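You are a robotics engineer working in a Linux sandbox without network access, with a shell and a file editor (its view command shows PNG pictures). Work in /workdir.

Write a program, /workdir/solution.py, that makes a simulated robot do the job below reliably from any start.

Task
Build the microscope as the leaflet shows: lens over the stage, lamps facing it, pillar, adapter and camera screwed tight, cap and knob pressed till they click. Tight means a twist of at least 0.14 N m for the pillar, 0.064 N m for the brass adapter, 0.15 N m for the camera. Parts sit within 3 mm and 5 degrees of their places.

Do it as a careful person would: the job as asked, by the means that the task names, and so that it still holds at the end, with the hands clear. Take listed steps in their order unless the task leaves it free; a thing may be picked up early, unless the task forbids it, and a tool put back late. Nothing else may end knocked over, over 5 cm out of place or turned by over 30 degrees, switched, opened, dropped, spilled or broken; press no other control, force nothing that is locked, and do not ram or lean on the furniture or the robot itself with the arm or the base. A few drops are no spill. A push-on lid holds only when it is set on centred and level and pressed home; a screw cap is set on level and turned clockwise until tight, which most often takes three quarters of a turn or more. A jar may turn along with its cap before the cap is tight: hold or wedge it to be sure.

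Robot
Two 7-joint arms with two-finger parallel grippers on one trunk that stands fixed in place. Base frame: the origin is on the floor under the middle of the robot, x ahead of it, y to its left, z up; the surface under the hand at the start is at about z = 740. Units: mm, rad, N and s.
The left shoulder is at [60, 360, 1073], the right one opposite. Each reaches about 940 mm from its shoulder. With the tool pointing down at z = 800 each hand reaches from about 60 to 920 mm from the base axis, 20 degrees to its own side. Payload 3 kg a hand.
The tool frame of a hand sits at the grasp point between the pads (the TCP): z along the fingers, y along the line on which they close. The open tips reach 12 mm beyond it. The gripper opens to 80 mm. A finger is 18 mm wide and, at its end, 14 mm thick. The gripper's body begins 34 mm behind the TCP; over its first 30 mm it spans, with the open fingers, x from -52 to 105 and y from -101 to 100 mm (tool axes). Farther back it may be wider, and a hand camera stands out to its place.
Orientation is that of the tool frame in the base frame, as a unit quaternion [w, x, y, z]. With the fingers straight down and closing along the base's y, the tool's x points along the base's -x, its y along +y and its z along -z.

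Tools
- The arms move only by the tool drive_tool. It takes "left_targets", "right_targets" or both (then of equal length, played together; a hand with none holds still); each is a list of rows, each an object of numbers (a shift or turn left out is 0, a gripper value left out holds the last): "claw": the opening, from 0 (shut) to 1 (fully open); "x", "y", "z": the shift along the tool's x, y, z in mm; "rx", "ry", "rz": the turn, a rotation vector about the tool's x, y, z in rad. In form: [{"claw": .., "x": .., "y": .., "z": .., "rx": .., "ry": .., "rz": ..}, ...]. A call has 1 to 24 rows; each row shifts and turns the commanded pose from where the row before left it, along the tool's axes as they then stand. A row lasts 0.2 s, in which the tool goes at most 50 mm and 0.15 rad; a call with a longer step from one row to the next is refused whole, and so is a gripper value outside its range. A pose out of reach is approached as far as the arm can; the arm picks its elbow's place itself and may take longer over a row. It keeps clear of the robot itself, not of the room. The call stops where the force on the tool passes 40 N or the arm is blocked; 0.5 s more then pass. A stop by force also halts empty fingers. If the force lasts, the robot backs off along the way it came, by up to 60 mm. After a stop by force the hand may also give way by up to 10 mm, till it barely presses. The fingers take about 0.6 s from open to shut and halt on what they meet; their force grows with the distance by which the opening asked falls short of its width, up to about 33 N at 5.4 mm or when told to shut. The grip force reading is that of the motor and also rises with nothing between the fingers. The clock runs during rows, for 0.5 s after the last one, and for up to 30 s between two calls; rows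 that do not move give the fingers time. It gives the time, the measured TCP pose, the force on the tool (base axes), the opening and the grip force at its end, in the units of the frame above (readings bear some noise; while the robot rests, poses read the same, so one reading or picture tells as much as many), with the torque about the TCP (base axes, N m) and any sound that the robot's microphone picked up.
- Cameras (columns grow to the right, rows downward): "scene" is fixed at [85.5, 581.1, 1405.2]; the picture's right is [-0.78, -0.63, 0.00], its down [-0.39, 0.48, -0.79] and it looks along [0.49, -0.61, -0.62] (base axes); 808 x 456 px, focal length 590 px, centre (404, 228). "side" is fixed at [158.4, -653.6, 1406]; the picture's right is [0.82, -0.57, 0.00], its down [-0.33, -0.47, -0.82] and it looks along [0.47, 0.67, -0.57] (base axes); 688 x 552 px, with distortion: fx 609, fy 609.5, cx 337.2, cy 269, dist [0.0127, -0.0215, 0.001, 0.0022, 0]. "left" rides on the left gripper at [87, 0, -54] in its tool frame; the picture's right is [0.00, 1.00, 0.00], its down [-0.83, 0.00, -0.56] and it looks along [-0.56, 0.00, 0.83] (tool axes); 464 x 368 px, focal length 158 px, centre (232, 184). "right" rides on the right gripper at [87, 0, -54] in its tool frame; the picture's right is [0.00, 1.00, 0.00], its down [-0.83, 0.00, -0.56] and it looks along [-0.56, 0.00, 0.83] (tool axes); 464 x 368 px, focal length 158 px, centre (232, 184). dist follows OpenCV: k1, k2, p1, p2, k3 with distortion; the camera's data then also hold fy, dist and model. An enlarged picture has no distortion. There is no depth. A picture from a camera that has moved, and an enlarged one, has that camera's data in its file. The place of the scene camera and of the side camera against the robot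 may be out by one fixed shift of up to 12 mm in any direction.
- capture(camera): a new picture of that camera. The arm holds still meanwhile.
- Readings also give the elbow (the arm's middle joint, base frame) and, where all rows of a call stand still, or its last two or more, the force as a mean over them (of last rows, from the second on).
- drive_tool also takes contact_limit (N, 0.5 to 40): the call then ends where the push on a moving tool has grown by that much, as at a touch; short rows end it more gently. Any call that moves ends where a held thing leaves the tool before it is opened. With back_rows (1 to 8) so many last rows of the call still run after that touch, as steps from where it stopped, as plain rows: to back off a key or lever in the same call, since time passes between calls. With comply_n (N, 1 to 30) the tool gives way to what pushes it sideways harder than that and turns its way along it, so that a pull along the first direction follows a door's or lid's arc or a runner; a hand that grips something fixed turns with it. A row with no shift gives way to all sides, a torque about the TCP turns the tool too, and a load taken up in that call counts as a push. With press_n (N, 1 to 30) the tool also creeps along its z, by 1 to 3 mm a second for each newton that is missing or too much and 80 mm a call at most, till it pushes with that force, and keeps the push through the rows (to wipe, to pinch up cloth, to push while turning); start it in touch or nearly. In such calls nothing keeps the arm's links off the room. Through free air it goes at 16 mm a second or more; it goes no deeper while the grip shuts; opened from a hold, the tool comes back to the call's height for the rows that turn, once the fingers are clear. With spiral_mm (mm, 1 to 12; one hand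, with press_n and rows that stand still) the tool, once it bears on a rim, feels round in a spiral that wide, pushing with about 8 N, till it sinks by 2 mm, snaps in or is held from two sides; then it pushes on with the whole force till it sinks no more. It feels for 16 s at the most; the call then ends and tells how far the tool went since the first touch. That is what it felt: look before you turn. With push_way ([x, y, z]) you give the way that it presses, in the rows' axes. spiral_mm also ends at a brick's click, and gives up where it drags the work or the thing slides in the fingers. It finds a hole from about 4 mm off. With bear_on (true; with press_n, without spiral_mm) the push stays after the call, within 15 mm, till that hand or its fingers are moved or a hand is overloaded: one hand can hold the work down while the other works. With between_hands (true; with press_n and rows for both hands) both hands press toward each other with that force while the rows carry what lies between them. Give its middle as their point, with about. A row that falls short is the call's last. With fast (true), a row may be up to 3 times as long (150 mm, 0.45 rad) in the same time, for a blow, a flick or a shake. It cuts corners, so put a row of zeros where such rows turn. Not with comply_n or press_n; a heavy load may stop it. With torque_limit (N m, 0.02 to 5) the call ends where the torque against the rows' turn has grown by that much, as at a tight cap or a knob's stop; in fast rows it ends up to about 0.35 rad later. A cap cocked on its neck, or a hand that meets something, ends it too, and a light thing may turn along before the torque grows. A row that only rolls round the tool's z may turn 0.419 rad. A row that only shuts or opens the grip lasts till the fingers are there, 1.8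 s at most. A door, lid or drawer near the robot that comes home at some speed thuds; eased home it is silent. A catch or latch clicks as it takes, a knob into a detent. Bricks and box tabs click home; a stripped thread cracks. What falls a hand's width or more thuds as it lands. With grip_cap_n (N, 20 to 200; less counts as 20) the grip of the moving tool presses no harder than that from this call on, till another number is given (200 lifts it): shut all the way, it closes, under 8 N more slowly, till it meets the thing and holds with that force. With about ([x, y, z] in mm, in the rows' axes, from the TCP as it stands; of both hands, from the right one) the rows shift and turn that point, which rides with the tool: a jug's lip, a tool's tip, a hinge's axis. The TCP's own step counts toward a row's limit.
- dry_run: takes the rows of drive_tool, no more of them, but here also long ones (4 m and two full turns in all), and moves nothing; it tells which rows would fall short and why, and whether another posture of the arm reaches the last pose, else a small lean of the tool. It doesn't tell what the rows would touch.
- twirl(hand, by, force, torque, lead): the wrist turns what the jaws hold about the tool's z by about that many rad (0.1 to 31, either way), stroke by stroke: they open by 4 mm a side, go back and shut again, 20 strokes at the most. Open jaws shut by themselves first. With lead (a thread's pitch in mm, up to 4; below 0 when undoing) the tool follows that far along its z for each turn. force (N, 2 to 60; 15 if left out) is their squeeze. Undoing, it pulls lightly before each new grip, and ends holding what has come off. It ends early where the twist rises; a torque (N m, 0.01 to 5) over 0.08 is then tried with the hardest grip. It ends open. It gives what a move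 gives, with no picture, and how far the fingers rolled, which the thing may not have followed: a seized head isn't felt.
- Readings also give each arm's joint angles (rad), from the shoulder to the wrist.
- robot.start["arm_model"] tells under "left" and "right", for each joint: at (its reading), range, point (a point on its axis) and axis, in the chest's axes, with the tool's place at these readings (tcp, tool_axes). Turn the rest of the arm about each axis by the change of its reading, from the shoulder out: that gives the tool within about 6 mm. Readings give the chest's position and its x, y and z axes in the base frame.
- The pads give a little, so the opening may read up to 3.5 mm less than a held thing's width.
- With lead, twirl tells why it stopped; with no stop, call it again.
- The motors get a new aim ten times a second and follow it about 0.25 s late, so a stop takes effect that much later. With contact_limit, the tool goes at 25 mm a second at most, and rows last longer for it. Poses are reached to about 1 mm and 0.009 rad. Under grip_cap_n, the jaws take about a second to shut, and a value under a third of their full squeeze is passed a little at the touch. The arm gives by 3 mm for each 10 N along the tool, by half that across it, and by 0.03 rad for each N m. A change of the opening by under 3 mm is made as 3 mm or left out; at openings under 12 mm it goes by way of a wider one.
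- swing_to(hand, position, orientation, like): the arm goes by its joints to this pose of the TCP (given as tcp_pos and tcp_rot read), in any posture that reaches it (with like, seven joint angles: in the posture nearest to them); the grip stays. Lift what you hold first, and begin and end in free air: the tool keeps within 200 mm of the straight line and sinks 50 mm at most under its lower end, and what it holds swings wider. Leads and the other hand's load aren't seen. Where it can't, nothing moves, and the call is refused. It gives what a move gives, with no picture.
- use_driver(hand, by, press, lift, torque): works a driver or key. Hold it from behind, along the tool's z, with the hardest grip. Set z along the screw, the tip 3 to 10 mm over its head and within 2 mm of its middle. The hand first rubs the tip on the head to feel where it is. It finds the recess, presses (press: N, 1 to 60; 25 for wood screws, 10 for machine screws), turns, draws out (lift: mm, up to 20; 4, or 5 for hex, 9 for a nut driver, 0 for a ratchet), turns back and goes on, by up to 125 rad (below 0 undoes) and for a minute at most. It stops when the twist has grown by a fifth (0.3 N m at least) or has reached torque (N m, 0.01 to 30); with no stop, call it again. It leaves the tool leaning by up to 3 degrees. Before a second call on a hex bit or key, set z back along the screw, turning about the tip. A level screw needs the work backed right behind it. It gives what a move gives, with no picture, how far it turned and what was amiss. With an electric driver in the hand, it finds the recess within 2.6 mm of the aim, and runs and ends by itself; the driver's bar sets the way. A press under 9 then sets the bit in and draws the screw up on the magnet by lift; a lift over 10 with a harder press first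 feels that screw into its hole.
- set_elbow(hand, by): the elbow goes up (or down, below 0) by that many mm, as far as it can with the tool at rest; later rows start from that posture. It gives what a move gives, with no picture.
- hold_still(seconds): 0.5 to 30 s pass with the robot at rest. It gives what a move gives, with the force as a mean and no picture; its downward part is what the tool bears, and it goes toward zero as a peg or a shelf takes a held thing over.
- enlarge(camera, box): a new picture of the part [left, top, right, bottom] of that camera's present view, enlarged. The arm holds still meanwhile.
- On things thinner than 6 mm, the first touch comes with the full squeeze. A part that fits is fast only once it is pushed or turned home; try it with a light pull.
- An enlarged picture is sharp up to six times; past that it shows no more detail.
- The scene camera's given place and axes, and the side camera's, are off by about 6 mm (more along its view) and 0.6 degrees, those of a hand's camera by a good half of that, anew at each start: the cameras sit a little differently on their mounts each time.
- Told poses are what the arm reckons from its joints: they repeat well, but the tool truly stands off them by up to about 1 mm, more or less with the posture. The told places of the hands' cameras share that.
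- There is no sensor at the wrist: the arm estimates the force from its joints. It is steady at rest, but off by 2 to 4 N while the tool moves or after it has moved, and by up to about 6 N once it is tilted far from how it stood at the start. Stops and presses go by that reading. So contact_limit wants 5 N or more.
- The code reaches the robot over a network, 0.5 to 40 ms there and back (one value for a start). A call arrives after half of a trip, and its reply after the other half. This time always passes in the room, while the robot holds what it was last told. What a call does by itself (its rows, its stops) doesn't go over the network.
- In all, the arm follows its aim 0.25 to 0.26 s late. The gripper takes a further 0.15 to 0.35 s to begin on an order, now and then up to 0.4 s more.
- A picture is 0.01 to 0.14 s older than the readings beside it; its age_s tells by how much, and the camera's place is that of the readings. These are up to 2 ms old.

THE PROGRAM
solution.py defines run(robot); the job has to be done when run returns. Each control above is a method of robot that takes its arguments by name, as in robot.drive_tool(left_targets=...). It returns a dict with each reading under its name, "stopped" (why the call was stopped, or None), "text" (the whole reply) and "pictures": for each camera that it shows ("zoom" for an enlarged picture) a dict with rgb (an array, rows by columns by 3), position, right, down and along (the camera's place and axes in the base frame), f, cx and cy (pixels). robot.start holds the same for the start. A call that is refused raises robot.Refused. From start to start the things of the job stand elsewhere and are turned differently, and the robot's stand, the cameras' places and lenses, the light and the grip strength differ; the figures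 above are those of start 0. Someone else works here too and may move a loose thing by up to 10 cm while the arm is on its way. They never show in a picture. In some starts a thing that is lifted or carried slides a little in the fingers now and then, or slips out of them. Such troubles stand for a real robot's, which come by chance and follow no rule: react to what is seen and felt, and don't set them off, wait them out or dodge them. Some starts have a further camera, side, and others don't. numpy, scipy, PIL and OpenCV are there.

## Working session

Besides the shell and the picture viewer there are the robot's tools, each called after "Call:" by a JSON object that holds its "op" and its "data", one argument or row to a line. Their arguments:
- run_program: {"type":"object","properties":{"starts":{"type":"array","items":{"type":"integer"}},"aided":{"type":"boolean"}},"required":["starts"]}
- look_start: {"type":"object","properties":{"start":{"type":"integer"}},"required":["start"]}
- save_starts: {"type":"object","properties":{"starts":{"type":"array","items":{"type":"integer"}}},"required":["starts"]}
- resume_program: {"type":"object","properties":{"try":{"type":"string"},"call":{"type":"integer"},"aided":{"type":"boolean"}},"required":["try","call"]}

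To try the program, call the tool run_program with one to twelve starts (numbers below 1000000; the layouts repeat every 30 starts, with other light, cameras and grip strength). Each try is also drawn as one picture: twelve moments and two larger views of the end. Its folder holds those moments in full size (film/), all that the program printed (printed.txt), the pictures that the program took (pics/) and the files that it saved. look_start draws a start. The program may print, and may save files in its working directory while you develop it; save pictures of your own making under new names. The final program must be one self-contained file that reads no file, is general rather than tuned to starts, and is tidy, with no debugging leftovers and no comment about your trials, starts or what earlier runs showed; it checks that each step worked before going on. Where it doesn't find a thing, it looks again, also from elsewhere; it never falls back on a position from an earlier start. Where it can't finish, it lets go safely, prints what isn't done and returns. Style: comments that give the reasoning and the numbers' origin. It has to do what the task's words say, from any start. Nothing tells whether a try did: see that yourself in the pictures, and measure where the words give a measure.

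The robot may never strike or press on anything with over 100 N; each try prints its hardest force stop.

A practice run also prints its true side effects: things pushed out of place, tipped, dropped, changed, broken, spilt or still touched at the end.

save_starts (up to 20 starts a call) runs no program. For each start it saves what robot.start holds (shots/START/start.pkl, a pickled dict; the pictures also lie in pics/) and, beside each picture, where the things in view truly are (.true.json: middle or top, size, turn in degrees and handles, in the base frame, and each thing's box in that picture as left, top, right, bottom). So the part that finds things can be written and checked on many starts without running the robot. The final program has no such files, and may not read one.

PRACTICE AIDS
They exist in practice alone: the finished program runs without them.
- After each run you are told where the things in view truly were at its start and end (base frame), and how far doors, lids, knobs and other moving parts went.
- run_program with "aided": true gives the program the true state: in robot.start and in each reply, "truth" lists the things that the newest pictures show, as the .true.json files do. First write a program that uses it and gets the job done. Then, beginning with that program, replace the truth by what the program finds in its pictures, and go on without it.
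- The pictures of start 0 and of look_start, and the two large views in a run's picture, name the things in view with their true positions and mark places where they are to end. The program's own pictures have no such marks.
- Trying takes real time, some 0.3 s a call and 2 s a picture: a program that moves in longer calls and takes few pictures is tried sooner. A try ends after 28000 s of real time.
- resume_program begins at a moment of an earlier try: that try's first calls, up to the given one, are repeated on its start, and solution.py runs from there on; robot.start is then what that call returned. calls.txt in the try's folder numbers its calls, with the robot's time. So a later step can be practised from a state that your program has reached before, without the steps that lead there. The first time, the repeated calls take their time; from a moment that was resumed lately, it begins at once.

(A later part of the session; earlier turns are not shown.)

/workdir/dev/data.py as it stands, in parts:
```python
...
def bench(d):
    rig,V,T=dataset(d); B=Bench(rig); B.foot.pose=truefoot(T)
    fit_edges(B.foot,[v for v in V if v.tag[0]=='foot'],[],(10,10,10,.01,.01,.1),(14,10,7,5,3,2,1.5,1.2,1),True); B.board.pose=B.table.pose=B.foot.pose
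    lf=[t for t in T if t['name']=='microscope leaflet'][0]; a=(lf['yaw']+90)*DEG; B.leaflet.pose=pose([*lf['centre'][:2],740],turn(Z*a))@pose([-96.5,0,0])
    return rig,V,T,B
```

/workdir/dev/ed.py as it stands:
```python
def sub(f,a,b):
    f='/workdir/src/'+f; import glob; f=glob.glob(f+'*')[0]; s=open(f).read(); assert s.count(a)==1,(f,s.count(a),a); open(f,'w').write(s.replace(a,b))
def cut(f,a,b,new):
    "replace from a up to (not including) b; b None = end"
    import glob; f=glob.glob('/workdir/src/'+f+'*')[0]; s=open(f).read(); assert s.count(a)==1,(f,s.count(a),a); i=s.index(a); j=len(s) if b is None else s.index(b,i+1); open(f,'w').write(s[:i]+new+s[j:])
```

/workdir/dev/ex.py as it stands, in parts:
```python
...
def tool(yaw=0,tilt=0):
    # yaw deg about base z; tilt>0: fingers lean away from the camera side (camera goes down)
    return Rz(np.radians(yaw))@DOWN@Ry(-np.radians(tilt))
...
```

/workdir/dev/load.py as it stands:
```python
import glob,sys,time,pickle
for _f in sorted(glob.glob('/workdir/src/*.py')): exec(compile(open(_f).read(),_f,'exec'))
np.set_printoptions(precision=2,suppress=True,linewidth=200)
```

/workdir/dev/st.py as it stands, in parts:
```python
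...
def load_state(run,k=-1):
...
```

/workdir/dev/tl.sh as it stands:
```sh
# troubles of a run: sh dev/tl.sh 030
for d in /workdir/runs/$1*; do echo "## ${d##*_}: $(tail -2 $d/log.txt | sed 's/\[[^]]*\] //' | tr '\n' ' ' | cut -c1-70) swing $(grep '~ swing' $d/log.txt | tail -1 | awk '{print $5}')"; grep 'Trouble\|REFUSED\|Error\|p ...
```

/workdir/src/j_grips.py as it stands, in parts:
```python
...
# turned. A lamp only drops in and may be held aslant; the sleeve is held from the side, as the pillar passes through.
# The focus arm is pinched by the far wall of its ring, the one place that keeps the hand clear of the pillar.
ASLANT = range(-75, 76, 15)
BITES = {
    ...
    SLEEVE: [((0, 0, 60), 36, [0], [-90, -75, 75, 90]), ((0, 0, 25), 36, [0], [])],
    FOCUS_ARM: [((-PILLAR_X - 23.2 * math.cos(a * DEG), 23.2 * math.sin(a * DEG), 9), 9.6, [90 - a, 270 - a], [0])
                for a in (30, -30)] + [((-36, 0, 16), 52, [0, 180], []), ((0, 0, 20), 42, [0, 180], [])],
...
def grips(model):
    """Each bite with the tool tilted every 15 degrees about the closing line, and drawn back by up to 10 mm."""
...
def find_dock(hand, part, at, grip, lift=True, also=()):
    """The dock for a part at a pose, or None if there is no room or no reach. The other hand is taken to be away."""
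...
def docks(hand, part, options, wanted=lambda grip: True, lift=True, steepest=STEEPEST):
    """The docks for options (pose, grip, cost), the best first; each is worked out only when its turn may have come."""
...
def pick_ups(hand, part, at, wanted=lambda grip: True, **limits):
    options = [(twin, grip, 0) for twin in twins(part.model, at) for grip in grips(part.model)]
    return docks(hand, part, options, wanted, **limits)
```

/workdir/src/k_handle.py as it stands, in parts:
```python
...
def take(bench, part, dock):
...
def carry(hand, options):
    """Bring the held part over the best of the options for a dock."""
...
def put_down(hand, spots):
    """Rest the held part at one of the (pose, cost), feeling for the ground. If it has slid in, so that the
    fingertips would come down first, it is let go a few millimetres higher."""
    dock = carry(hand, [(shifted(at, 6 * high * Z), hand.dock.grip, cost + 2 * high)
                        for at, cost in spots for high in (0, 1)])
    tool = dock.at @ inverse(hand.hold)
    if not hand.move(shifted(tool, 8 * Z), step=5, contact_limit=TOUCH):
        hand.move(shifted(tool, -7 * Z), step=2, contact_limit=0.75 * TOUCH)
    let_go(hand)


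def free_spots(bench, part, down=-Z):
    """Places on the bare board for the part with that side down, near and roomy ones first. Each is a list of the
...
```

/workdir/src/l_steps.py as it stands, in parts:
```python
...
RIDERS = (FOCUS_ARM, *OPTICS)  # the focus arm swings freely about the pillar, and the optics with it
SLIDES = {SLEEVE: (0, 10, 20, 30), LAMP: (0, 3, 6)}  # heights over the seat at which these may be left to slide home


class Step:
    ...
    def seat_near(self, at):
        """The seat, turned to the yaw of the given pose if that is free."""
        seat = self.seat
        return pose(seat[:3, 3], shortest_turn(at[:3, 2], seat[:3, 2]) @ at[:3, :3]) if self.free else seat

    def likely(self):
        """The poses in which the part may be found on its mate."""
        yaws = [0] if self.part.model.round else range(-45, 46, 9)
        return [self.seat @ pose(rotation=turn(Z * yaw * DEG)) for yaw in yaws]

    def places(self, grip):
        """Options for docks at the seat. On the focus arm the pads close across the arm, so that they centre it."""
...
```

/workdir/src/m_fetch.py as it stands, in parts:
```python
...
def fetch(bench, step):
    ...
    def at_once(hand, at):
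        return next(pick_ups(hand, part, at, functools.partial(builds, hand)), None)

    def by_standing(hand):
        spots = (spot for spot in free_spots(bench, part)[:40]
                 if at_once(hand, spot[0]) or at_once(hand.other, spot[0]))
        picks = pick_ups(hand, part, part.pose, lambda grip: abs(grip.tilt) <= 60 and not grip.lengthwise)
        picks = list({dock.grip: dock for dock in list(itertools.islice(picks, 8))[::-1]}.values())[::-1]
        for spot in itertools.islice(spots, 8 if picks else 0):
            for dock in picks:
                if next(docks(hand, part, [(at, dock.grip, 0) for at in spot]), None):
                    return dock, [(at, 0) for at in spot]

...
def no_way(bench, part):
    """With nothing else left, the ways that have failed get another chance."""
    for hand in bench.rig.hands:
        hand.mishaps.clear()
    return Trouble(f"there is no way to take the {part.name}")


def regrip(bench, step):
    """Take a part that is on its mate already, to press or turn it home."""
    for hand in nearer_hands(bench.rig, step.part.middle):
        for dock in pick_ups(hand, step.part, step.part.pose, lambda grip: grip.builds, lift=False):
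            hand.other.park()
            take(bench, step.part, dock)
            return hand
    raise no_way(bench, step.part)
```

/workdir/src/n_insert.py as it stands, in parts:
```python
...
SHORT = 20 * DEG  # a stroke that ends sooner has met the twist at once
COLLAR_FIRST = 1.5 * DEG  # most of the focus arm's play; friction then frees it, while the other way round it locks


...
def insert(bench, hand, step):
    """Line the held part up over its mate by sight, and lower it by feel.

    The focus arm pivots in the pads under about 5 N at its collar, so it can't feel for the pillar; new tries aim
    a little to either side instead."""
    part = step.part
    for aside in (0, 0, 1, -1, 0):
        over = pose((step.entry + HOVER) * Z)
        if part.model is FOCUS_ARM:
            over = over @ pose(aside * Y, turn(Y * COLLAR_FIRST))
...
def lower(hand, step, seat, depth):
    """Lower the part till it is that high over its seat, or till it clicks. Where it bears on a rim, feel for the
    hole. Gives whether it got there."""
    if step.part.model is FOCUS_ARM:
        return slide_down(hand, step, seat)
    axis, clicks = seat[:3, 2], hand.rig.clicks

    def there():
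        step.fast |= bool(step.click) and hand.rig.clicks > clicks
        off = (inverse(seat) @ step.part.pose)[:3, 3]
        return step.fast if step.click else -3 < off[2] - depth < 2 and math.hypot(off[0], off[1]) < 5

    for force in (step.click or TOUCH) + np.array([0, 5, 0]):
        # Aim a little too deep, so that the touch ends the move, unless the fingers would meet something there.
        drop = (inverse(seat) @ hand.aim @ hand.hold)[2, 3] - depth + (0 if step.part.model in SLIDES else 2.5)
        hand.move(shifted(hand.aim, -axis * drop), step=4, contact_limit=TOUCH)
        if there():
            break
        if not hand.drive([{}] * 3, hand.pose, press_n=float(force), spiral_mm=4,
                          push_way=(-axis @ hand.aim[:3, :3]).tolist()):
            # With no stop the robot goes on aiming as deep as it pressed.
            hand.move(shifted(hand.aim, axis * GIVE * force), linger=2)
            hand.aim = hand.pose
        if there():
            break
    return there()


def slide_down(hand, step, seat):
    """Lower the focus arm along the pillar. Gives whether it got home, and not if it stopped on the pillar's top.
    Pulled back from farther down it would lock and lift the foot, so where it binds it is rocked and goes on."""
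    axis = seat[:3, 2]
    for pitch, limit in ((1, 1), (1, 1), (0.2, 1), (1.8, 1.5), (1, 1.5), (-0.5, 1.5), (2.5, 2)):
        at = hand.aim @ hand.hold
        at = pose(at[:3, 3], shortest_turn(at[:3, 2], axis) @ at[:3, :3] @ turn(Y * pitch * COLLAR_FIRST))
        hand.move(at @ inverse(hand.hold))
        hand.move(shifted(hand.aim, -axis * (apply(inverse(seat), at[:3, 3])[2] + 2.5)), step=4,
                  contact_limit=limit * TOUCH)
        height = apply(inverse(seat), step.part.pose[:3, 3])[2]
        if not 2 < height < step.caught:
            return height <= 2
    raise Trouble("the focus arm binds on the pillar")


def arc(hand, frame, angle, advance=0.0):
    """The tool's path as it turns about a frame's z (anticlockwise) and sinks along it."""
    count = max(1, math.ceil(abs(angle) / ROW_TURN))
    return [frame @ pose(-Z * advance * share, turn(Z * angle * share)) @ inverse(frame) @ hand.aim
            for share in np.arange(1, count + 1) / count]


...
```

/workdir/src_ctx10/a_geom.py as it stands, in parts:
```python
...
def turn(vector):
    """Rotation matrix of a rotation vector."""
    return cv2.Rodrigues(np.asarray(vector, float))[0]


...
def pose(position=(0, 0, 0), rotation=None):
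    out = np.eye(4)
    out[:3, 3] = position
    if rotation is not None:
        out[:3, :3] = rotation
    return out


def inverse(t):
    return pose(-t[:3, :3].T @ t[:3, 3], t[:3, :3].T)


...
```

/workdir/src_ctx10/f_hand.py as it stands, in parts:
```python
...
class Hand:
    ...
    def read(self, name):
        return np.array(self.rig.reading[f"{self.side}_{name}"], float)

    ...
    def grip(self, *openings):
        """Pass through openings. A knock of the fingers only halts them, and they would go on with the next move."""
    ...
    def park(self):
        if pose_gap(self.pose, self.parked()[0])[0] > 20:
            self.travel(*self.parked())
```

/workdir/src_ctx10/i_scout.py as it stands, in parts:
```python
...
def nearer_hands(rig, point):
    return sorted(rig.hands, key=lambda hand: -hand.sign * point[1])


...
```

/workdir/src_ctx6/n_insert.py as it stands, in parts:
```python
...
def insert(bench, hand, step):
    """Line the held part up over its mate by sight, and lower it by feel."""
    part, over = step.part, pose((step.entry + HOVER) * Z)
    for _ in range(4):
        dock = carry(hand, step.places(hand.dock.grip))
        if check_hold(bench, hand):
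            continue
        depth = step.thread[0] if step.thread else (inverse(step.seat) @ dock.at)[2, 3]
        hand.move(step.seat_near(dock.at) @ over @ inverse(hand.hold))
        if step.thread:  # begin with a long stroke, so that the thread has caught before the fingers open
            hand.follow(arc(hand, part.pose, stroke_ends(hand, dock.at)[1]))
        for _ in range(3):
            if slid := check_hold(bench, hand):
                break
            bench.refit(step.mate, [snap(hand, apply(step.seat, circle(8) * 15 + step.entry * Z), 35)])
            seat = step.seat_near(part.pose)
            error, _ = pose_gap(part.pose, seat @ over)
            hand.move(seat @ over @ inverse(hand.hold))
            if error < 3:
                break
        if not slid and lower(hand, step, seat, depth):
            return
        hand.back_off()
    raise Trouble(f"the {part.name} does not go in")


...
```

```bash
cd /workdir && sh dev/tl.sh 045 110 7
```

```text
## start200: The microscope is built. end cpu150  swing -0.7
[879] ! r [579. 87.1 889.9] F [ 0. 2. -0.] w42.8 LIMIT
[1014] ! r [579.5 86.4 888.1] F [-0. 3. 2.] w32.9 LIMIT
[1270] the fingers missed the camera.
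## start205: The microscope is built. end cpu127  swing -0.7
[969] ! r [630.4 -14.5 888.4] F [-0. -2. 4.] w33.1 LIMIT
## start208: Not done: lamp, knob, pillar, sleeve, focus arm, cap, lens, adapter, c swing 
[224] drag lamp [715. -24. 748.2] t89 r tilt0 z31 lean0 yaw0 o14 c0.0
[407] there is no way to take the lamp.
[426] there is no way to take the lamp.
[445] there is no way to take the lamp.
[464] there is no way to take the lamp.
[483] there is no way to take the lamp.
[502] there is no way to take the lamp.
## start210: The microscope is built. end cpu154  swing -1.1
[1016] ! r [579.9 -13.1 888.8] F [ 1. -1. 0.] w33.2 LIMIT
## start211: The microscope is built. end cpu163  swing -0.2
[115] it doesn't show how the disc lies in the fingers.
[1372] the lens is not over the stage.
## start213: Not done: focus arm, cap, lens, adapter, camera. end cpu358  swing 
[674] the focus arm binds on the pillar.
[807] the focus arm was not found.
[973] the focus arm was not found.
[1139] the focus arm was not found.
[1305] the focus arm was not found.
[1471] the focus arm was not found.
[1637] the focus arm was not found.
## start218: The microscope is built. end cpu155  swing -0.6
[210] the lamp is not where it was.
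[960] ! l [530.6 141.6 892.5] F [ 1. -1. 0.] w33.3 LIMIT
[1316] ! l [529.5 139.9 932.3] F [2. 2. 1.] w43.9 LIMIT
[1368] the lens is not over the stage.
[1431] the lamp is not in its place.
## start221: The microscope is built. end cpu136  swing -0.5
[906] ! r [630.5 -12.9 887.3] F [-1. 4. 0.] w42.9 LIMIT
[1162] ! l [631.2 -11.2 931.4] F [-1. 0. -0.] w43.9 LIMIT
[1231] the lens is not over the stage.
[1289] the lens is not over the stage.
## start226: The microscope is built. end cpu139  swing -0.9
[1279] the lens is not over the stage.
## start234: Not done: focus arm, cap, lens, adapter, camera. end cpu360  swing 
[275] the knob is not where it was.
[297] the knob is not where it was.
[678] the focus arm binds on the pillar.
[815] the focus arm was not found.
[980] the focus arm was not found.
[1145] the focus arm was not found.
[1311] the focus arm was not found.
## start237: The microscope is built. end cpu153  swing -0.9
[344] there is no room to turn the pillar.
[768] ! r [629.9 -11.9 890.2] F [ 1. 1. -1.] w34.2 LIMIT
[863] ! r [629.6 -10. 889.8] F [ 1. 1. -2.] w33.2 LIMIT
[1268] the lens is not over the stage.
## start239: The microscope is built. end cpu166  swing -0.3
[310] REFUSED swing_to it found no way there; nothing moved
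[676] REFUSED swing_to it found no way there; nothing moved
[828] the adapter is not where it was.
[919] ! r [579.8 36.2 890.6] F [-1. 0. 0.] w33.3 LIMIT
[919] the right hand ran into something.
[1181] ! l [581.2 36.6 887.9] F [-2. -1. 2.] w32.7 LIMIT
[1495] the lens is not over the stage.
```

```bash
cd /workdir && for s in 213 234; do awk '/===== focus arm/{f=1} f' runs/045_start$s/log.txt | head -34 | sed -e 's/stopped in row \([0-9]*\) ([a-z]* hand): the force on the tool/r\1/' | cut -c1-110; echo; done
```

```text
[631 t897] ===== focus arm cpu84
[637 t904] locate focus arm [758.3 444.7 764.8] t0 -> 
[637 t904] take focus arm [758.3 444.7 764.8] t0 l tilt0 z14 lean0 yaw49 o14 c0.0
[641 t911]    ~ glance focus arm [-0.9  0.1 -0.2] [-0.  -0.1 -0. ] 0.69
[649 t919]    ~ check_hold focus arm [-0.7 -0.   1.2] [-0.3  0.3  0.2] 0.61
[649 t919] insert l focus arm [756.7 444.8 796.5] t1
[654 t928]    ~ check_hold focus arm [-0.3 -0.2 -0.5] [0.2 0.3 0. ] 0.58
[658 t934]    ~ check_hold focus arm [-0.1  0.7 -0.4] [ 0.2 -0.1 -0. ] 0.57
[659 t934]    ~ refit pillar [-0.3  0.4 -0. ] [-0. -0.  0.] 0.69
[662 t943]    ! l [660.3 145.2 931.1] F [-3. -3. -3.] w9.5 r14 changed by as muc 
[664 t946]    ! l [660.7 145.2 925.2] F [-2. -2.  3.] w9.8 r4 changed by as much 
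[666 t948]    ! l [660.9 146.3 918.9] F [ 1. -3.  3.] w10.1 r4 changed by as much 
[668 t950]    ! l [661.2 146.2 920.4] F [-1. -2.  2.] w10.1 r4 changed by as much 
[670 t952]    ! l [661.8 145.2 915.9] F [-3. -1.  2.] w10.1 r4 changed by as much 
[672 t954]    ! l [663.6 145.5 906.6] F [-2.  0.  4.] w10.3 r5 changed by as much 
[674 t956]    ! l [663.7 144.3 908.5] F [-2.  0.  2.] w10.4 r5 changed by as much 
[674 t956] Trouble: the focus arm binds on the pillar.
[679 t962] ===== focus arm cpu99
[679 t962] survey l
[687 t976]    ~ refit foot [ 0.4  0.3 -0.1] [-0.  0. -0.] 0.83
[694 t984] search_around focus arm [722.  128.4 921.7] t12
[703 t998] search_bench
[754 t1055] search_bench
[807 t1123] Trouble: the focus arm was not found.
[807 t1123] ===== focus arm cpu128
[807 t1123] survey l
[816 t1148]    ~ refit foot [-0. -0.  0.] [-0.  0. -0.] 0.81
[816 t1148] search_bench
[867 t1202] search_bench
[920 t1272] search_bench
[973 t1342] Trouble: the focus arm was not found.
[973 t1342] ===== focus arm cpu161
[973 t1342] survey l
[982 t1364]    ~ refit foot [ 0.  -0.1 -0. ] [-0.  0. -0.] 0.81

[633 t886] ===== focus arm cpu91
[641 t895] locate focus arm [639.2 212.4 763.8] t1 -> 
[641 t895] take focus arm [639.2 212.4 763.8] t1 l tilt0 z16 lean1 yaw-17 o14 c0.0
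[645 t901]    ~ glance focus arm [-0.4 -0.1  0.4] [ 0.  -0.1  0. ] 0.64
[653 t909]    ~ check_hold focus arm [-1.2 -1.9  0.5] [0.2 0.9 0. ] 0.62
[653 t909] insert l focus arm [638.2 210.7 795.1] t1
[658 t918]    ~ check_hold focus arm [ 0.7  1.4 -0.6] [-0.1  0.7  0. ] 0.58
[662 t924]    ~ check_hold focus arm [-0.3 -0.9 -0.5] [ 0.3 -0.2  0.1] 0.59
[663 t924]    ~ refit pillar [ 0.2  1.  -0. ] [-0.  0.  0.] 0.70
[666 t933]    ! l [613.8 -77.7 926.5] F [-2.  2.  2.] w9.9 r16 changed by as muc 
[668 t935]    ! l [614.3 -77.8 924.8] F [-4.  2.  2.] w10.1 r4 changed by as much 
[670 t937]    ! l [615.2 -77.1 917.9] F [-2.  3.  5.] w11.4 r5 changed by as much 
[672 t939]    ! l [615.1 -77.5 920.5] F [-3.  1.  4.] w11.0 r4 changed by as much 
[674 t942]    ! l [615.5 -77.6 917.8] F [-2.  1.  4.] w11.0 r5 changed by as much 
[676 t944]    ! l [616.2 -77.1 910.4] F [ 1. -1.  4.] w11.0 r4 changed by as much 
[678 t946]    ! l [616.1 -79.  914.7] F [-2.  1.  4.] w10.8 r5 changed by as much 
[678 t946] Trouble: the focus arm binds on the pillar.
[683 t952] ===== focus arm cpu106
[683 t952] survey r
[693 t968]    ~ refit foot [-1.3  0.4  1. ] [-0.   0.1 -0.3] 0.62
[700 t985] search_around focus arm [675.1 -66.9 921. ] t7
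[709 t1000] search_bench
[762 t1059] search_bench
[815 t1127] Trouble: the focus arm was not found.
[815 t1127] ===== focus arm cpu143
[815 t1127] survey r
[821 t1144]    ~ refit foot [ 0.3 -0.1 -0.2] [ 0.   0.  -0.1] 0.72
[821 t1144] search_bench
[874 t1207] search_bench
[927 t1274] search_bench
[980 t1340] Trouble: the focus arm was not found.
[980 t1340] ===== focus arm cpu173
[980 t1340] survey r
[986 t1357]    ~ refit foot [ 0.  -0.2 -0.1] [ 0.  0. -0.] 0.70
```

```bash
cd /workdir && cp -r src src_ring && cat > /tmp/e8.py <<'EOF'
exec(open('/workdir/dev/ed.py').read())
sub('j_','''# The focus arm is pinched by the far wall of its ring, the one place that keeps the hand clear of the pillar.
''','''# The focus arm would lock on the pillar if it were pushed at its ring, so it is put on by its collar or its knobs.
''')
cut('j_','''    FOCUS_ARM: [((-PILLAR_X''','''    CAP:''','''    FOCUS_ARM: [((0, 0, 20), 42, [0, 180], [0]), ((-37, 0, 16), 52, [0, 180], [30, 45]),
                ((-PILLAR_X - 24.2, 0, 9), 8.5, [90, 270], [])],
''')
sub('l_','''SLIDES = {SLEEVE: (0, 10, 20, 30), LAMP: (0, 3, 6)}  # heights over the seat at which these may be left to slide home
''','''# Heights over the seat at which these may be left to slide home, where the hand can't go any lower.
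SLIDES = {SLEEVE: (0, 10, 20, 30), LAMP: (0, 3, 6), FOCUS_ARM: (0, 49, 52, 55)}
''')
sub('l_','''        yaws = [0] if self.part.model.round else range(-45, 46, 9)
        return [self.seat @ pose(rotation=turn(Z * yaw * DEG)) for yaw in yaws]
''','''        places = [(0, yaw) for yaw in ([0] if self.part.model.round else range(-45, 46, 9))]
        if self.part.model is FOCUS_ARM:  # it may stick anywhere on its way down
            places += itertools.product(range(8, 89, 8), (0, -8, 8))
        return [self.seat @ pose(height * Z, turn(Z * yaw * DEG)) for height, yaw in places]
''')
sub('n_','''COLLAR_FIRST = 1.5 * DEG  # most of the focus arm's play; friction then frees it, while the other way round it locks
''','')
cut('n_','''    """Line the held part up over its mate''','''        dock = carry(''','''    """Line the held part up over its mate by sight, and lower it by feel."""
    part, over = step.part, pose((step.entry + HOVER) * Z)
    for _ in range(5):
''')
sub('n_','''    if step.part.model is FOCUS_ARM:
        return slide_down(hand, step, seat)
''','')
cut('n_','''def slide_down''','''def arc(''','')
cut('m_','''def regrip(''',None,'''def regrip(bench, step):
    """Take a part that is on its mate already, to press or turn it home; if it can be, with a grip that gets there."""
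    part = step.part
    for anyhow, hand in itertools.product((False, True), nearer_hands(bench.rig, part.middle)):
        for dock in pick_ups(hand, part, part.pose, lambda grip: grip.builds, lift=False):
            if anyhow or find_dock(hand, part, step.seat_near(dock.at), dock.grip, lift=False):
                hand.other.park()
                take(bench, part, dock)
                return hand
    raise no_way(bench, part)
''')
sub('m_','''        spots = (spot for spot in free_spots(bench, part)[:40]
                 if at_once(hand, spot[0]) or at_once(hand.other, spot[0]))
''','''        def handy(spot):  # those of its poses from which either hand can go on
            good = [at for at in spot[:1 if model.round else None] if at_once(hand, at) or at_once(hand.other, at)]
            return spot if good and model.round else good

        spots = filter(None, map(handy, free_spots(bench, part)[:40]))
''')
EOF
python3 /tmp/e8.py; cat > /tmp/q.py <<'EOF'
exec(open('/workdir/dev/st.py').read())
for run,n in (('045_start234',633),('045_start213',631),('044_start161',630)):
    rig,B,steps=load_state(run,n); st=steps[6]; p=st.part
    for h in rig.hands:
        o=[]
        for g in grips(FOCUS_ARM):
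            if g.builds:
                k=next(docks(h,p,st.places(g)),None)
                o.append('w%d t%d y%+d z%.0f:%s%s'%(g.width,g.tilt,g.tool[1,1],g.tool[2,3],'%.0f'%(inverse(st.seat)@k.at)[2,3] if k else '-','P' if find_dock(h,p,p.pose,g) else ''))
        print(run,h.side,[x for x in o if not x.endswith('-')])
EOF
OMP_NUM_THREADS=1 python3 /tmp/q.py
```

```text
045_start234 left ['w42 t0 y+1 z20:-P', 'w42 t0 y+1 z22:-P', 'w42 t0 y+1 z25:55P', 'w42 t0 y+1 z28:52P', 'w42 t0 y+1 z30:49P', 'w42 t0 y-1 z20:-P', 'w42 t0 y-1 z22:-P', 'w42 t0 y-1 z25:55P', 'w42 t0 y-1 z28:52P', 'w42 t0 y-1 z30:49P', 'w52 t30 y+1 z16:49', 'w52 t30 y+1 z18:49P', 'w52 t30 y+1 z20:49P', 'w52 t30 y+1 z22:49P', 'w52 t30 y+1 z25:49P', 'w52 t45 y+1 z16:0', 'w52 t45 y+1 z18:0', 'w52 t45 y+1 z20:0', 'w52 t45 y+1 z21:0', 'w52 t45 y+1 z23:0', 'w52 t30 y-1 z18:-P', 'w52 t30 y-1 z20:-P', 'w52 t30 y-1 z22:-P', 'w52 t30 y-1 z25:-P']
045_start234 right ['w42 t0 y+1 z25:55', 'w42 t0 y+1 z28:52', 'w42 t0 y+1 z30:49', 'w42 t0 y-1 z25:55', 'w42 t0 y-1 z28:52', 'w42 t0 y-1 z30:49', 'w52 t30 y+1 z16:49', 'w52 t30 y+1 z18:49P', 'w52 t30 y+1 z20:49P', 'w52 t30 y+1 z22:49P', 'w52 t30 y+1 z25:49P', 'w52 t45 y+1 z16:0', 'w52 t45 y+1 z18:0', 'w52 t45 y+1 z20:0', 'w52 t45 y+1 z21:0', 'w52 t45 y+1 z23:0']
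045_start213 left ['w42 t0 y+1 z20:-P', 'w42 t0 y+1 z22:-P', 'w42 t0 y+1 z25:55P', 'w42 t0 y+1 z28:52P', 'w42 t0 y+1 z30:49P', 'w42 t0 y-1 z20:-P', 'w42 t0 y-1 z22:-P', 'w42 t0 y-1 z25:55P', 'w42 t0 y-1 z28:52P', 'w42 t0 y-1 z30:49P', 'w52 t30 y+1 z16:49P', 'w52 t30 y+1 z18:49P', 'w52 t30 y+1 z20:49P', 'w52 t30 y+1 z22:49P', 'w52 t30 y+1 z25:49P', 'w52 t45 y+1 z16:0', 'w52 t45 y+1 z18:0', 'w52 t45 y+1 z20:0', 'w52 t45 y+1 z21:0', 'w52 t45 y+1 z23:0']
045_start213 right ['w52 t30 y+1 z16:49', 'w52 t30 y+1 z18:49', 'w52 t30 y+1 z20:49', 'w52 t30 y+1 z22:49', 'w52 t30 y+1 z25:49', 'w52 t45 y+1 z16:0', 'w52 t45 y+1 z18:0', 'w52 t45 y+1 z20:0', 'w52 t45 y+1 z21:0', 'w52 t45 y+1 z23:0']
044_start161 left ['w42 t0 y+1 z20:-P', 'w42 t0 y+1 z22:-P', 'w42 t0 y+1 z25:55P', 'w42 t0 y+1 z28:52P', 'w42 t0 y+1 z30:49P', 'w42 t0 y-1 z20:-P', 'w42 t0 y-1 z22:-P', 'w42 t0 y-1 z25:55P', 'w42 t0 y-1 z28:52P', 'w42 t0 y-1 z30:49P', 'w52 t30 y+1 z16:49', 'w52 t30 y+1 z18:49P', 'w52 t30 y+1 z20:49P', 'w52 t30 y+1 z22:49P', 'w52 t30 y+1 z25:49P', 'w52 t45 y+1 z16:0', 'w52 t45 y+1 z18:0', 'w52 t45 y+1 z20:0', 'w52 t45 y+1 z21:0', 'w52 t45 y+1 z23:0', 'w52 t30 y-1 z22:-P', 'w52 t30 y-1 z25:-P']
044_start161 right ['w42 t0 y+1 z25:55', 'w42 t0 y+1 z28:52', 'w42 t0 y+1 z30:49', 'w42 t0 y-1 z25:55', 'w42 t0 y-1 z28:52', 'w42 t0 y-1 z30:49', 'w52 t30 y+1 z16:49', 'w52 t30 y+1 z18:49P', 'w52 t30 y+1 z20:49P', 'w52 t30 y+1 z22:49P', 'w52 t30 y+1 z25:49P', 'w52 t45 y+1 z16:0', 'w52 t45 y+1 z18:0', 'w52 t45 y+1 z20:0', 'w52 t45 y+1 z21:0', 'w52 t45 y+1 z23:0']
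```

```bash
cd /workdir; ls; wc -l src/*.py; cat solution.py; cat dev/wrap.py | head -150
```

```text
dev
final.py
pics
runs
shots
solution.py
src
src_ctx10
src_ctx5
src_ctx6
src_ctx7
src_ctx8
src_ctx9
src_ring
start0
    78 src/a_geom.py
   281 src/b_solids.py
   100 src/c_parts.py
   281 src/d_vision.py
   100 src/e_arm.py
   314 src/f_hand.py
    80 src/g_look.py
   185 src/h_bench.py
   107 src/i_scout.py
   121 src/j_grips.py
   286 src/k_handle.py
    81 src/l_steps.py
   147 src/m_fetch.py
   181 src/n_insert.py
   182 src/o_run.py
  2524 total
exec(open('/workdir/dev/wrap.py').read())
"""development wrapper: logs and records a run of the program in src"""
import sys; sys.path.insert(0,'/workdir/dev')
exec(open('/workdir/dev/load.py').read())
from rec import Rec
import traceback
_run=run; G=globals(); S={}
def desc(k): t=k.at@k.grip.tool; return '%s tilt%d z%.0f lean%.0f yaw%.0f o%.0f c%.1f'%(k.hand.side[0],k.grip.tilt,k.grip.tool[2,3],np.degrees(angle_between(t[:3,2],-Z)),np.degrees(heading(t[:3,1]))-90,k.opening-k.grip.width,k.cost)
def show(a):
    if isinstance(a,Dock): return desc(a)
    if isinstance(a,Step): a=a.part
    if isinstance(a,Thing): return a.name+(' None' if a.pose is None else ' %s t%.0f'%(a.middle.round(1),np.degrees(angle_between(a.pose[:3,2],Z))))
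    if isinstance(a,Hand): return a.side[0]
    if isinstance(a,(bool,int,float,np.bool_,np.floating)): return '%.2f'%a
    return ''
def traced(name,after=False):
    f=G[name]
    def g(*a,**k):
        if not after: S['R'].log(name,*filter(None,map(show,a)))
        r=f(*a,**k)
        if after: S['R'].log(name,*filter(None,map(show,a)),'->',show(r))
        return r
    G[name]=g
for n in 'take put_down hand_over insert screw regrip search_bench search_around lay_aside centre_lens drag make_room survey'.split():
    if n in G: traced(n)
for n in 'locate lower'.split(): traced(n,True)
def delta(a,b,m):
    return '%s %s'%((apply(b,m.middle)-apply(a,m.middle)).round(1),np.degrees(turn_vector(b[:3,:3]@a[:3,:3].T)).round(1))
def moved(name,pick):
    f=G[name]
    def g(*a,**k):
        t=pick(a); p=t.pose; r=f(*a,**k); S['R'].log('   ~',name,t.name,delta(p,t.pose,t.model),'%.2f'%S.get('share',0)); return r
    G[name]=g
_fit=fit_edges
def fit_edges(*a,**k):
    r=_fit(*a,**k); S['share']=r[0]; return r
_ms=measure_swing
def measure_swing(B,h):
    _ms(B,h); S['R'].log('   ~ swing %.1f mm'%(swing_of(B)*90))
_bf=Bench.best_fit
def best_fit(*a,**k):
    S['share']=r=_bf(*a,**k); return r
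Bench.best_fit=best_fit
_push=push
def push(hand,axis,force):
    _push(hand,axis,force); S['R'].log('   push',hand.read('mean force').round(),hand.pose[:3,3].round(1))
moved('glance',lambda a:a[2]); moved('sight_rider',lambda a:a[2]); moved('check_hold',lambda a:a[1].held)
_refit=Bench.refit
def refit(B,t,v,**k):
    p=t.pose; _refit(B,t,v,**k); S['R'].log('   ~ refit',t.name,delta(p,t.pose,t.model),'%.2f'%S.get('share',0))
Bench.refit=refit
_order=Hand._order
def order(s,control,aim,**k):
    try: return _order(s,control,aim,**k)
    finally:
        st=s.rig.reading.get('stopped'); heard=re.search(r'heard:[^\n|]*',s.rig.reading.get('text',''))
        if st or heard or 'press_n' in k: S['R'].log('   !',s.side[0],s.pose[:3,3].round(1),'F',s.read('wrist_force').round(),'w%.1f'%s.width,(st or '')[:70],heard.group(0) if heard else '')
Hand._order=order
_build=build_in
def build_in(bench,step,attempt):
    S['bench']=bench
    pickle.dump(state(bench),open('state_%04d.pkl'%S['R'].n,'wb')); S['R'].log('=====',step.part.name,'cpu%.0f'%(time.process_time()-S['R'].cpu)); _build(bench,step,attempt)
def state(B):
    return dict(things=[(t.name,t.pose,t.margin,t.astray,t in B.fixed) for t in B.fixed[:4]+B.parts],hands=[(h.mount,h.cast,h.lens,{k:v for k,v in h.wide.items()}) for h in B.rig.hands],arm=B.rig.reading['arm_model'],order=[B.parts.index(s.part) for s in S['steps']],fast=[(s.fast,s.turned) for s in S['steps']])
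def restore(B,st):
    for t,(n,p,m,a,f) in zip(B.fixed[:4]+B.parts,st['things']):
        t.pose,t.margin,t.astray=p,m,a
        if f and t not in B.fixed: B.fixed.append(t)
    for h,(m,c,l,w) in zip(B.rig.hands,st['hands']): h.mount,h.cast,h.lens,h.wide=m,c,l,w
_steps=leaflet_steps
def leaflet_steps(B):
    S['steps']=_steps(B); return list(S['steps'])
def run(robot):
    R=S['R']=Rec(robot); G['print']=R.log
    try: _run(R)
    except Exception: R.log(traceback.format_exc())
    R.log('end cpu%.0f'%(time.process_time()-R.cpu))

def resume(robot,folder,n,upto=None):
    """go on from a saved state"""
    import types
    st=pickle.load(open('/workdir/runs/%s/state_%04d.pkl'%(folder,n),'rb'))
    with open('/workdir/runs/%s/calls.pkl'%folder,'rb') as h: first=pickle.load(h)[2]
    start={**first,**robot.start}; start['arm_model']=first['arm_model']
    from rec import pics
    start['pictures']=pics(first)['pictures']
    class P:
        Refused=robot.Refused
        def __getattr__(s,k): return getattr(robot,k)
    p=P(); p.start=start
    R=S['R']=Rec(p); G['print']=R.log
    try:
        B=Bench(Rig(R)); restore(B,st); steps=leaflet_steps(B)
        for s,i in zip(steps,st['order']): s.part=B.parts[i]; s.fast=s.part in B.fixed
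        for s,(f,t) in zip(steps,st.get('fast',[])): s.fast,s.turned=f,t
        for s in [s for s in steps[:upto] if s.part not in B.fixed]+[s for s in steps if s.part.model in (LAMP,CAMERA) and not upto]:
            if not persist(B,steps,functools.partial(build_in,B,s)): break
        persist(B,steps,lambda _:[h.park() for h in B.rig.hands])
    except Exception: R.log(traceback.format_exc())
    R.log('end')

def undo_test(robot):
    """aided: after the build, turn the camera anticlockwise under growing pushes and see which joint gives"""
    run0(robot); B=S['bench']; R=S['R']; step=S['steps'][-1]
    def yaws(tag):
        r=R.capture(camera='scene'); t=r['truth']; t=t['things'] if isinstance(t,dict) else t
        R.log('TRUE',tag,{x['name']:x['yaw'] for x in t if any(k in x['name'] for k in('lens','adapter','camera'))})
    try:
        yaws('end')
        hand=regrip(B,step); part=step.part
        frame=pose(part.pose[:3,3],step.seat_near(part.pose)[:3,:3]); axis=frame[:3,2]; held=inverse(frame)@hand.pose
        low,high=stroke_ends(hand,frame); R.log('ends',low,high)
        hand.follow(arc(hand,frame,low)); yaw=low; yaws('wound')
        for force in (8,12,16,20,24,28):
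            with contextlib.suppress(Bump):
                push(hand,axis,force+1.5)
                hand.follow(arc(hand,pose((hand.aim@inverse(held))[:3,3],frame[:3,:3]),14*DEG),)
            yaw+=14*DEG; yaws('push %d F %.0f'%(force,hand.read('wrist_force')[2]))
            with contextlib.suppress(Bump): hand.move(frame@pose(rotation=turn(Z*yaw))@held,linger=1)
        let_go(hand)
    except Exception: R.log(traceback.format_exc())
run0=run
```

```bash
cd /workdir; cat src/l_steps.py src/j_grips.py
```

```text
# ----------------------------------------------------------------------------
# The leaflet's steps
# ----------------------------------------------------------------------------

RIDERS = (FOCUS_ARM, *OPTICS)  # the focus arm swings freely about the pillar, and the optics with it
# Heights over the seat at which these may be left to slide home, where the hand can't go any lower.
SLIDES = {SLEEVE: (0, 10, 20, 30), LAMP: (0, 3, 6), FOCUS_ARM: (0, 49, 52, 55)}


class Step:
    """A part and its seat in the frame of its mate. Entry is the height over the seat at which the two first meet.

    Click is the force that presses the part home. A thread is (length, turns, push, twist): the part is turned with
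    that push till the twist has grown by that much."""

    def __init__(self, part, mate, seat, entry, click=None, thread=None):
        self.part, self.mate, self.offset, self.entry, self.click, self.thread = part, mate, seat, entry, click, thread
        self.free = part.model.round or bool(thread)  # it may sit at any yaw
        # Under this height it can be let go: the focus arm with half its collar on, the others with little to fall.
        self.caught = entry - 25 if part.model is FOCUS_ARM else min(entry - 2, 30)
        self.fast = False  # it has clicked or come tight
        self.turned = 0.0  # how far it has been screwed on

    @property
    def seat(self):
        return self.mate.pose @ self.offset

    def seat_near(self, at):
        """The seat, turned to the yaw of the given pose if that is free."""
        seat = self.seat
        return pose(seat[:3, 3], shortest_turn(at[:3, 2], seat[:3, 2]) @ at[:3, :3]) if self.free else seat

    def likely(self):
        """The poses in which the part may be found on its mate."""
        places = [(0, yaw) for yaw in ([0] if self.part.model.round else range(-45, 46, 9))]
        if self.part.model is FOCUS_ARM:  # it may stick anywhere on its way down
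            places += itertools.product(range(8, 89, 8), (0, -8, 8))
        return [self.seat @ pose(height * Z, turn(Z * yaw * DEG)) for height, yaw in places]

    def places(self, grip):
        """Options for docks at the seat. On the focus arm the pads close across the arm, so that they centre it."""
        model, seat = self.part.model, self.seat
        yaws = range(0, 360, 15) if self.free else [0]
        if self.free and model in RIDERS:
            yaws = 90 - heading(grip.tool[:3, 1]) / DEG + np.array([0, 180])
        return [(seat @ pose(height * Z, turn(Z * yaw * DEG)), grip, 0.4 * i)
                for yaw in yaws for i, height in enumerate(SLIDES.get(model, [0])) if grip.builds]

    def misfit(self):
        """How the part lies to its seat: off the axis, above it, and the angle. The focus arm's swing is left out."""
        model, seat = self.part.model, self.seat
        off = max((inverse(seat) @ twin for twin in twins(model, self.part.pose)), key=lambda t: t[2, 2])
        angle = angle_between(off[:3, 2], Z) if self.free or model is FOCUS_ARM else pose_gap(np.eye(4), off)[1]
        shift = apply(off, model.middle * Z) - model.middle * Z
        return math.hypot(shift[0], shift[1]), shift[2], angle

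    def engaged(self):
        """Whether the part is on its mate, if perhaps not home."""
        aside, above, angle = self.misfit()
        return aside < 3 + self.part.model.radius * angle / 2 and -4 < above < self.caught and angle < 8 * DEG


def leaflet_steps(bench):
    """The leaflet's order. The seats follow from the parts' sizes, the threads' turns from their length and pitch.

    The lens turns in its ring unless it is pushed down, by 0.011 N m for each newton: 27 N hold it against
    0.3 N m, twice what the camera needs, and beyond that it slips, which spares the threads."""
    foot, part = bench.foot, {p.name: p for p in bench.parts}
    lamps = sorted((p for p in bench.parts if p.model is LAMP), key=lambda p: 0 if p.pose is None else -p.middle[1])
    pillar = part["pillar"]
    return [Step(part["disc"], foot, pose(-4.7 * Z), 4.7),
            *[Step(lamp, foot, pose((0, side * SOCKET_Y, 1.5), turn(-side * 90 * DEG * Z)), 13.5)
              for lamp, side in zip(lamps, (1, -1))],
            Step(part["knob"], foot, pose((*SHAFT, 2)), 9, click=18),
            Step(pillar, foot, pose((PILLAR_X, 0, 4)), 11.6, thread=(6, 4, 8, 0.3)),
            Step(part["sleeve"], pillar, np.eye(4), 178),
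            Step(part["focus arm"], pillar, pose(70 * Z), 108),
            Step(part["cap"], pillar, pose(170 * Z), 8, click=20),
            Step(part["lens"], part["focus arm"], pose((-PILLAR_X, 0, RING_TOP - 55)), 55),
            Step(part["adapter"], part["lens"], pose(67 * Z), 6, thread=(2, 3, 27, 0.18)),
            Step(part["camera"], part["adapter"], pose(30 * Z), 6, thread=(2, 3, 27, 0.18))]
# ----------------------------------------------------------------------------
# Grips, and the ways to and from them
# ----------------------------------------------------------------------------

# Where each part can be taken: a point between the pads, the width there, the yaws of the closing line, and the tilts
# with which it can be built in from there. Most parts go in from straight above, so that they can be pressed and
# turned. A lamp only drops in and may be held aslant; the sleeve is held from the side, as the pillar passes through.
# The focus arm would lock on the pillar if it were pushed at its ring, so it is put on by its collar or its knobs.
ASLANT = range(-75, 76, 15)
BITES = {
    DISC: [((0, 0, 8), 58, [0], [0])],
    KNOB: [((0, 0, 11), 21.7, [0], [0])],
    PILLAR: [((0, 0, 151), 25, [0], [0]), ((0, 0, 95), 25, [0], [])],
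    SLEEVE: [((0, 0, 60), 36, [0], [-90, -75, 75, 90]), ((0, 0, 25), 36, [0], [])],
    FOCUS_ARM: [((0, 0, 20), 42, [0, 180], [0]), ((-37, 0, 16), 52, [0, 180], [30, 45]),
                ((-PILLAR_X - 24.2, 0, 9), 8.5, [90, 270], [])],
    CAP: [((0, 0, 10), 30, [0], [0])],
    LENS: [((0, 0, 63), 50, [0], [0]), ((0, 0, 40), 39.8, [0], []), ((0, 0, 22), 39.8, [0], [])],
    ADAPTER: [((0, 0, 19), 34, [0], [0]), ((0, 0, 6), 34, [0], [])],
    CAMERA: [((0, 0, 32), 44, [0], [0]), ((0, 0, 19), 44, [0], [])],
    LAMP: [((0, 0, 50), 17.5, [0, 180], ASLANT), ((0, 0, 23), 17.5, [0, 90, 180, 270], ASLANT)]}
# Bites from end to end, for when a part lies with its side against something: a point between the pads, and the length.
LENGTHWISE = {LAMP: ((0, 0, 30.5), 61), SLEEVE: ((10, 0, 35), 70), LENS: ((0, 0, 36.5), 73), ADAPTER: ((3, 0, 18), 36),
              KNOB: ((0, 0, 8.5), 17), CAP: ((3, 0, 7), 14), CAMERA: ((0, 0, 23), 46), DISC: ((10, 0, 5.5), 11)}
LEAST_ROOM = 0.8  # between the open fingers and anything else; they have to reach to a millimetre from the ground
STEEPEST = 80 * DEG  # beyond this lean of the tool the wrist meets the table


class Grip:
    """A way to hold a part: the tool's pose in the part's frame."""

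    def __init__(self, tool, width, tilt=0, cost=0.0, builds=False):
        self.lengthwise = abs(tool[2, 1]) > 0.7
        self.tool, self.width, self.tilt, self.builds = tool, width, tilt, builds
        self.cost = cost + 0.5 * self.lengthwise  # so held, a part can only be laid down again


@functools.lru_cache(maxsize=None)
def grips(model):
    """Each bite with the tool tilted every 15 degrees about the closing line, and drawn back by up to 10 mm."""
    found, all_round = [], range(-165, 181, 15)
    bites = [(pose(point), *rest, all_round) for point, *rest in BITES[model]]
    if model in LENGTHWISE:  # for a round part one tilt stands for all
        point, length = LENGTHWISE[model]
        bites.append((pose(point, turn(Y * 90 * DEG)), length, [90, 270], [], [0] if model.round else all_round))
    for frame, width, yaws, building, tilts in bites:
        _, hand, wanted = hand_shape(round(width + 2))
        for yaw, tilt, back in itertools.product(yaws, tilts, (0, 2.5, 5, 7.5, 10)):
            tool = frame @ pose(rotation=tool_axes(yaw * DEG, tilt * DEG)) @ pose(-back * Z)
            if (model.distance(apply(tool, hand)) - wanted).min() > 0:
                found.append(Grip(tool, width, tilt, 0.04 * abs(back - 4), tilt in building))
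    return found


def twins(model, at):
    """The poses that can't be told from this one; a round part's first has its y level, for fingers to close along."""
    spins = [0.0]
    if model.round:
        spins = heading(at[2]) * (abs(at[2, 2]) < 0.99) + np.arange(0, 360, 15) * DEG
    return [at @ pose(model.middle, turn(Z * spin) @ same) @ pose(-model.middle) for same in model.alike for spin in spins]


class Dock:
    """A hand at a part. Its straight ways, with open fingers and with the part, end at a (pose, posture) in free air."""

    def __init__(self, hand, at, grip, opening, posture, empty, loaded, cost):
        self.hand, self.at, self.grip, self.opening, self.posture, self.cost = hand, at, grip, opening, posture, cost
        self.empty, self.loaded = [way and (way[0][-1], way[1][-1]) for way in (empty, loaded)]


def find_dock(hand, part, at, grip, lift=True, also=()):
    """The dock for a part at a pose, or None if there is no room or no reach. The other hand is taken to be away."""
    tool, things = at @ grip.tool, hand.rig.known(but=[part]) + list(also)
    if any(np.less(pose_gap(tool, failed), (12, 0.4)).all() for failed in hand.mishaps):
        return None
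    for spare in (14, 8):
        opening = min(grip.width + spare, FULL_OPENING)
        room, higher = hand.room([tool, shifted(tool, 8 * Z)], things, opening)
        if room >= LEAST_ROOM:
            break
    if room < LEAST_ROOM or hand.room([tool], things, grip.width)[0] < LEAST_ROOM:
        return None
    with_part = things + [Thing(part.name, part.model, at)]
    up = at[:3, 2] if at[2, 2] > math.cos(5 * DEG) else Z  # a seat may lean a little
    for posture in hand.arm.solve([tool])[0]:
        if hand.arm_room([posture], things)[0] < 0:
            continue
        empty = (hand.way_out(tool, posture, -tool[:3, 2], with_part, opening)
                 or hand.way_out(tool, posture, Z, with_part, opening))
        loaded = empty and lift and hand.way_out(tool, posture, up, things, grip.width, (part.model, inverse(grip.tool)))
        if empty and (loaded or not lift):
            # The ground is always near, so the room to the sides is judged a little higher up.
            cost = hand.arm.strain(posture) + 0.25 * max(0, 9 - higher) + 0.1 * (14 - spare)
            return Dock(hand, at, grip, opening, posture, empty, loaded, cost)
    return None


def docks(hand, part, options, wanted=lambda grip: True, lift=True, steepest=STEEPEST):
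    """The docks for options (pose, grip, cost), the best first; each is worked out only when its turn may have come."""
    tools = np.reshape([at @ grip.tool for at, grip, _ in options], (-1, 4, 4))
    leans, widths = np.arccos(np.clip(-tools[:, 2, 2], -1, 1)), np.array([grip.width for _, grip, _ in options])
    hopeful = leans < steepest
    for width in set(widths[hopeful]):  # a few of the hand's points rule most of them out at little cost
        some, (_, points, room) = hopeful & (widths == width), hand_shape(round(min(width + 8, FULL_OPENING)))
        hopeful[some] = room_left(points[::23], room[::23], tools[some], hand.rig.known(but=[part])) >= LEAST_ROOM - 1
    queue = [(cost + grip.cost + 0.8 * leans[i] + 0.2 * (1 - tools[i, 1, 1]), i, None)
             for i, (_, grip, cost) in enumerate(options) if hopeful[i]]
    heapq.heapify(queue)
    while queue:
        cost, i, dock = heapq.heappop(queue)
        if dock:
            yield dock
        elif wanted(options[i][1]):
            dock = find_dock(hand, part, *options[i][:2], lift)
            if dock:
                heapq.heappush(queue, (cost + max(0, dock.cost - 0.15), i, dock))


def pick_ups(hand, part, at, wanted=lambda grip: True, **limits):
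    options = [(twin, grip, 0) for twin in twins(part.model, at) for grip in grips(part.model)]
    return docks(hand, part, options, wanted, **limits)
```

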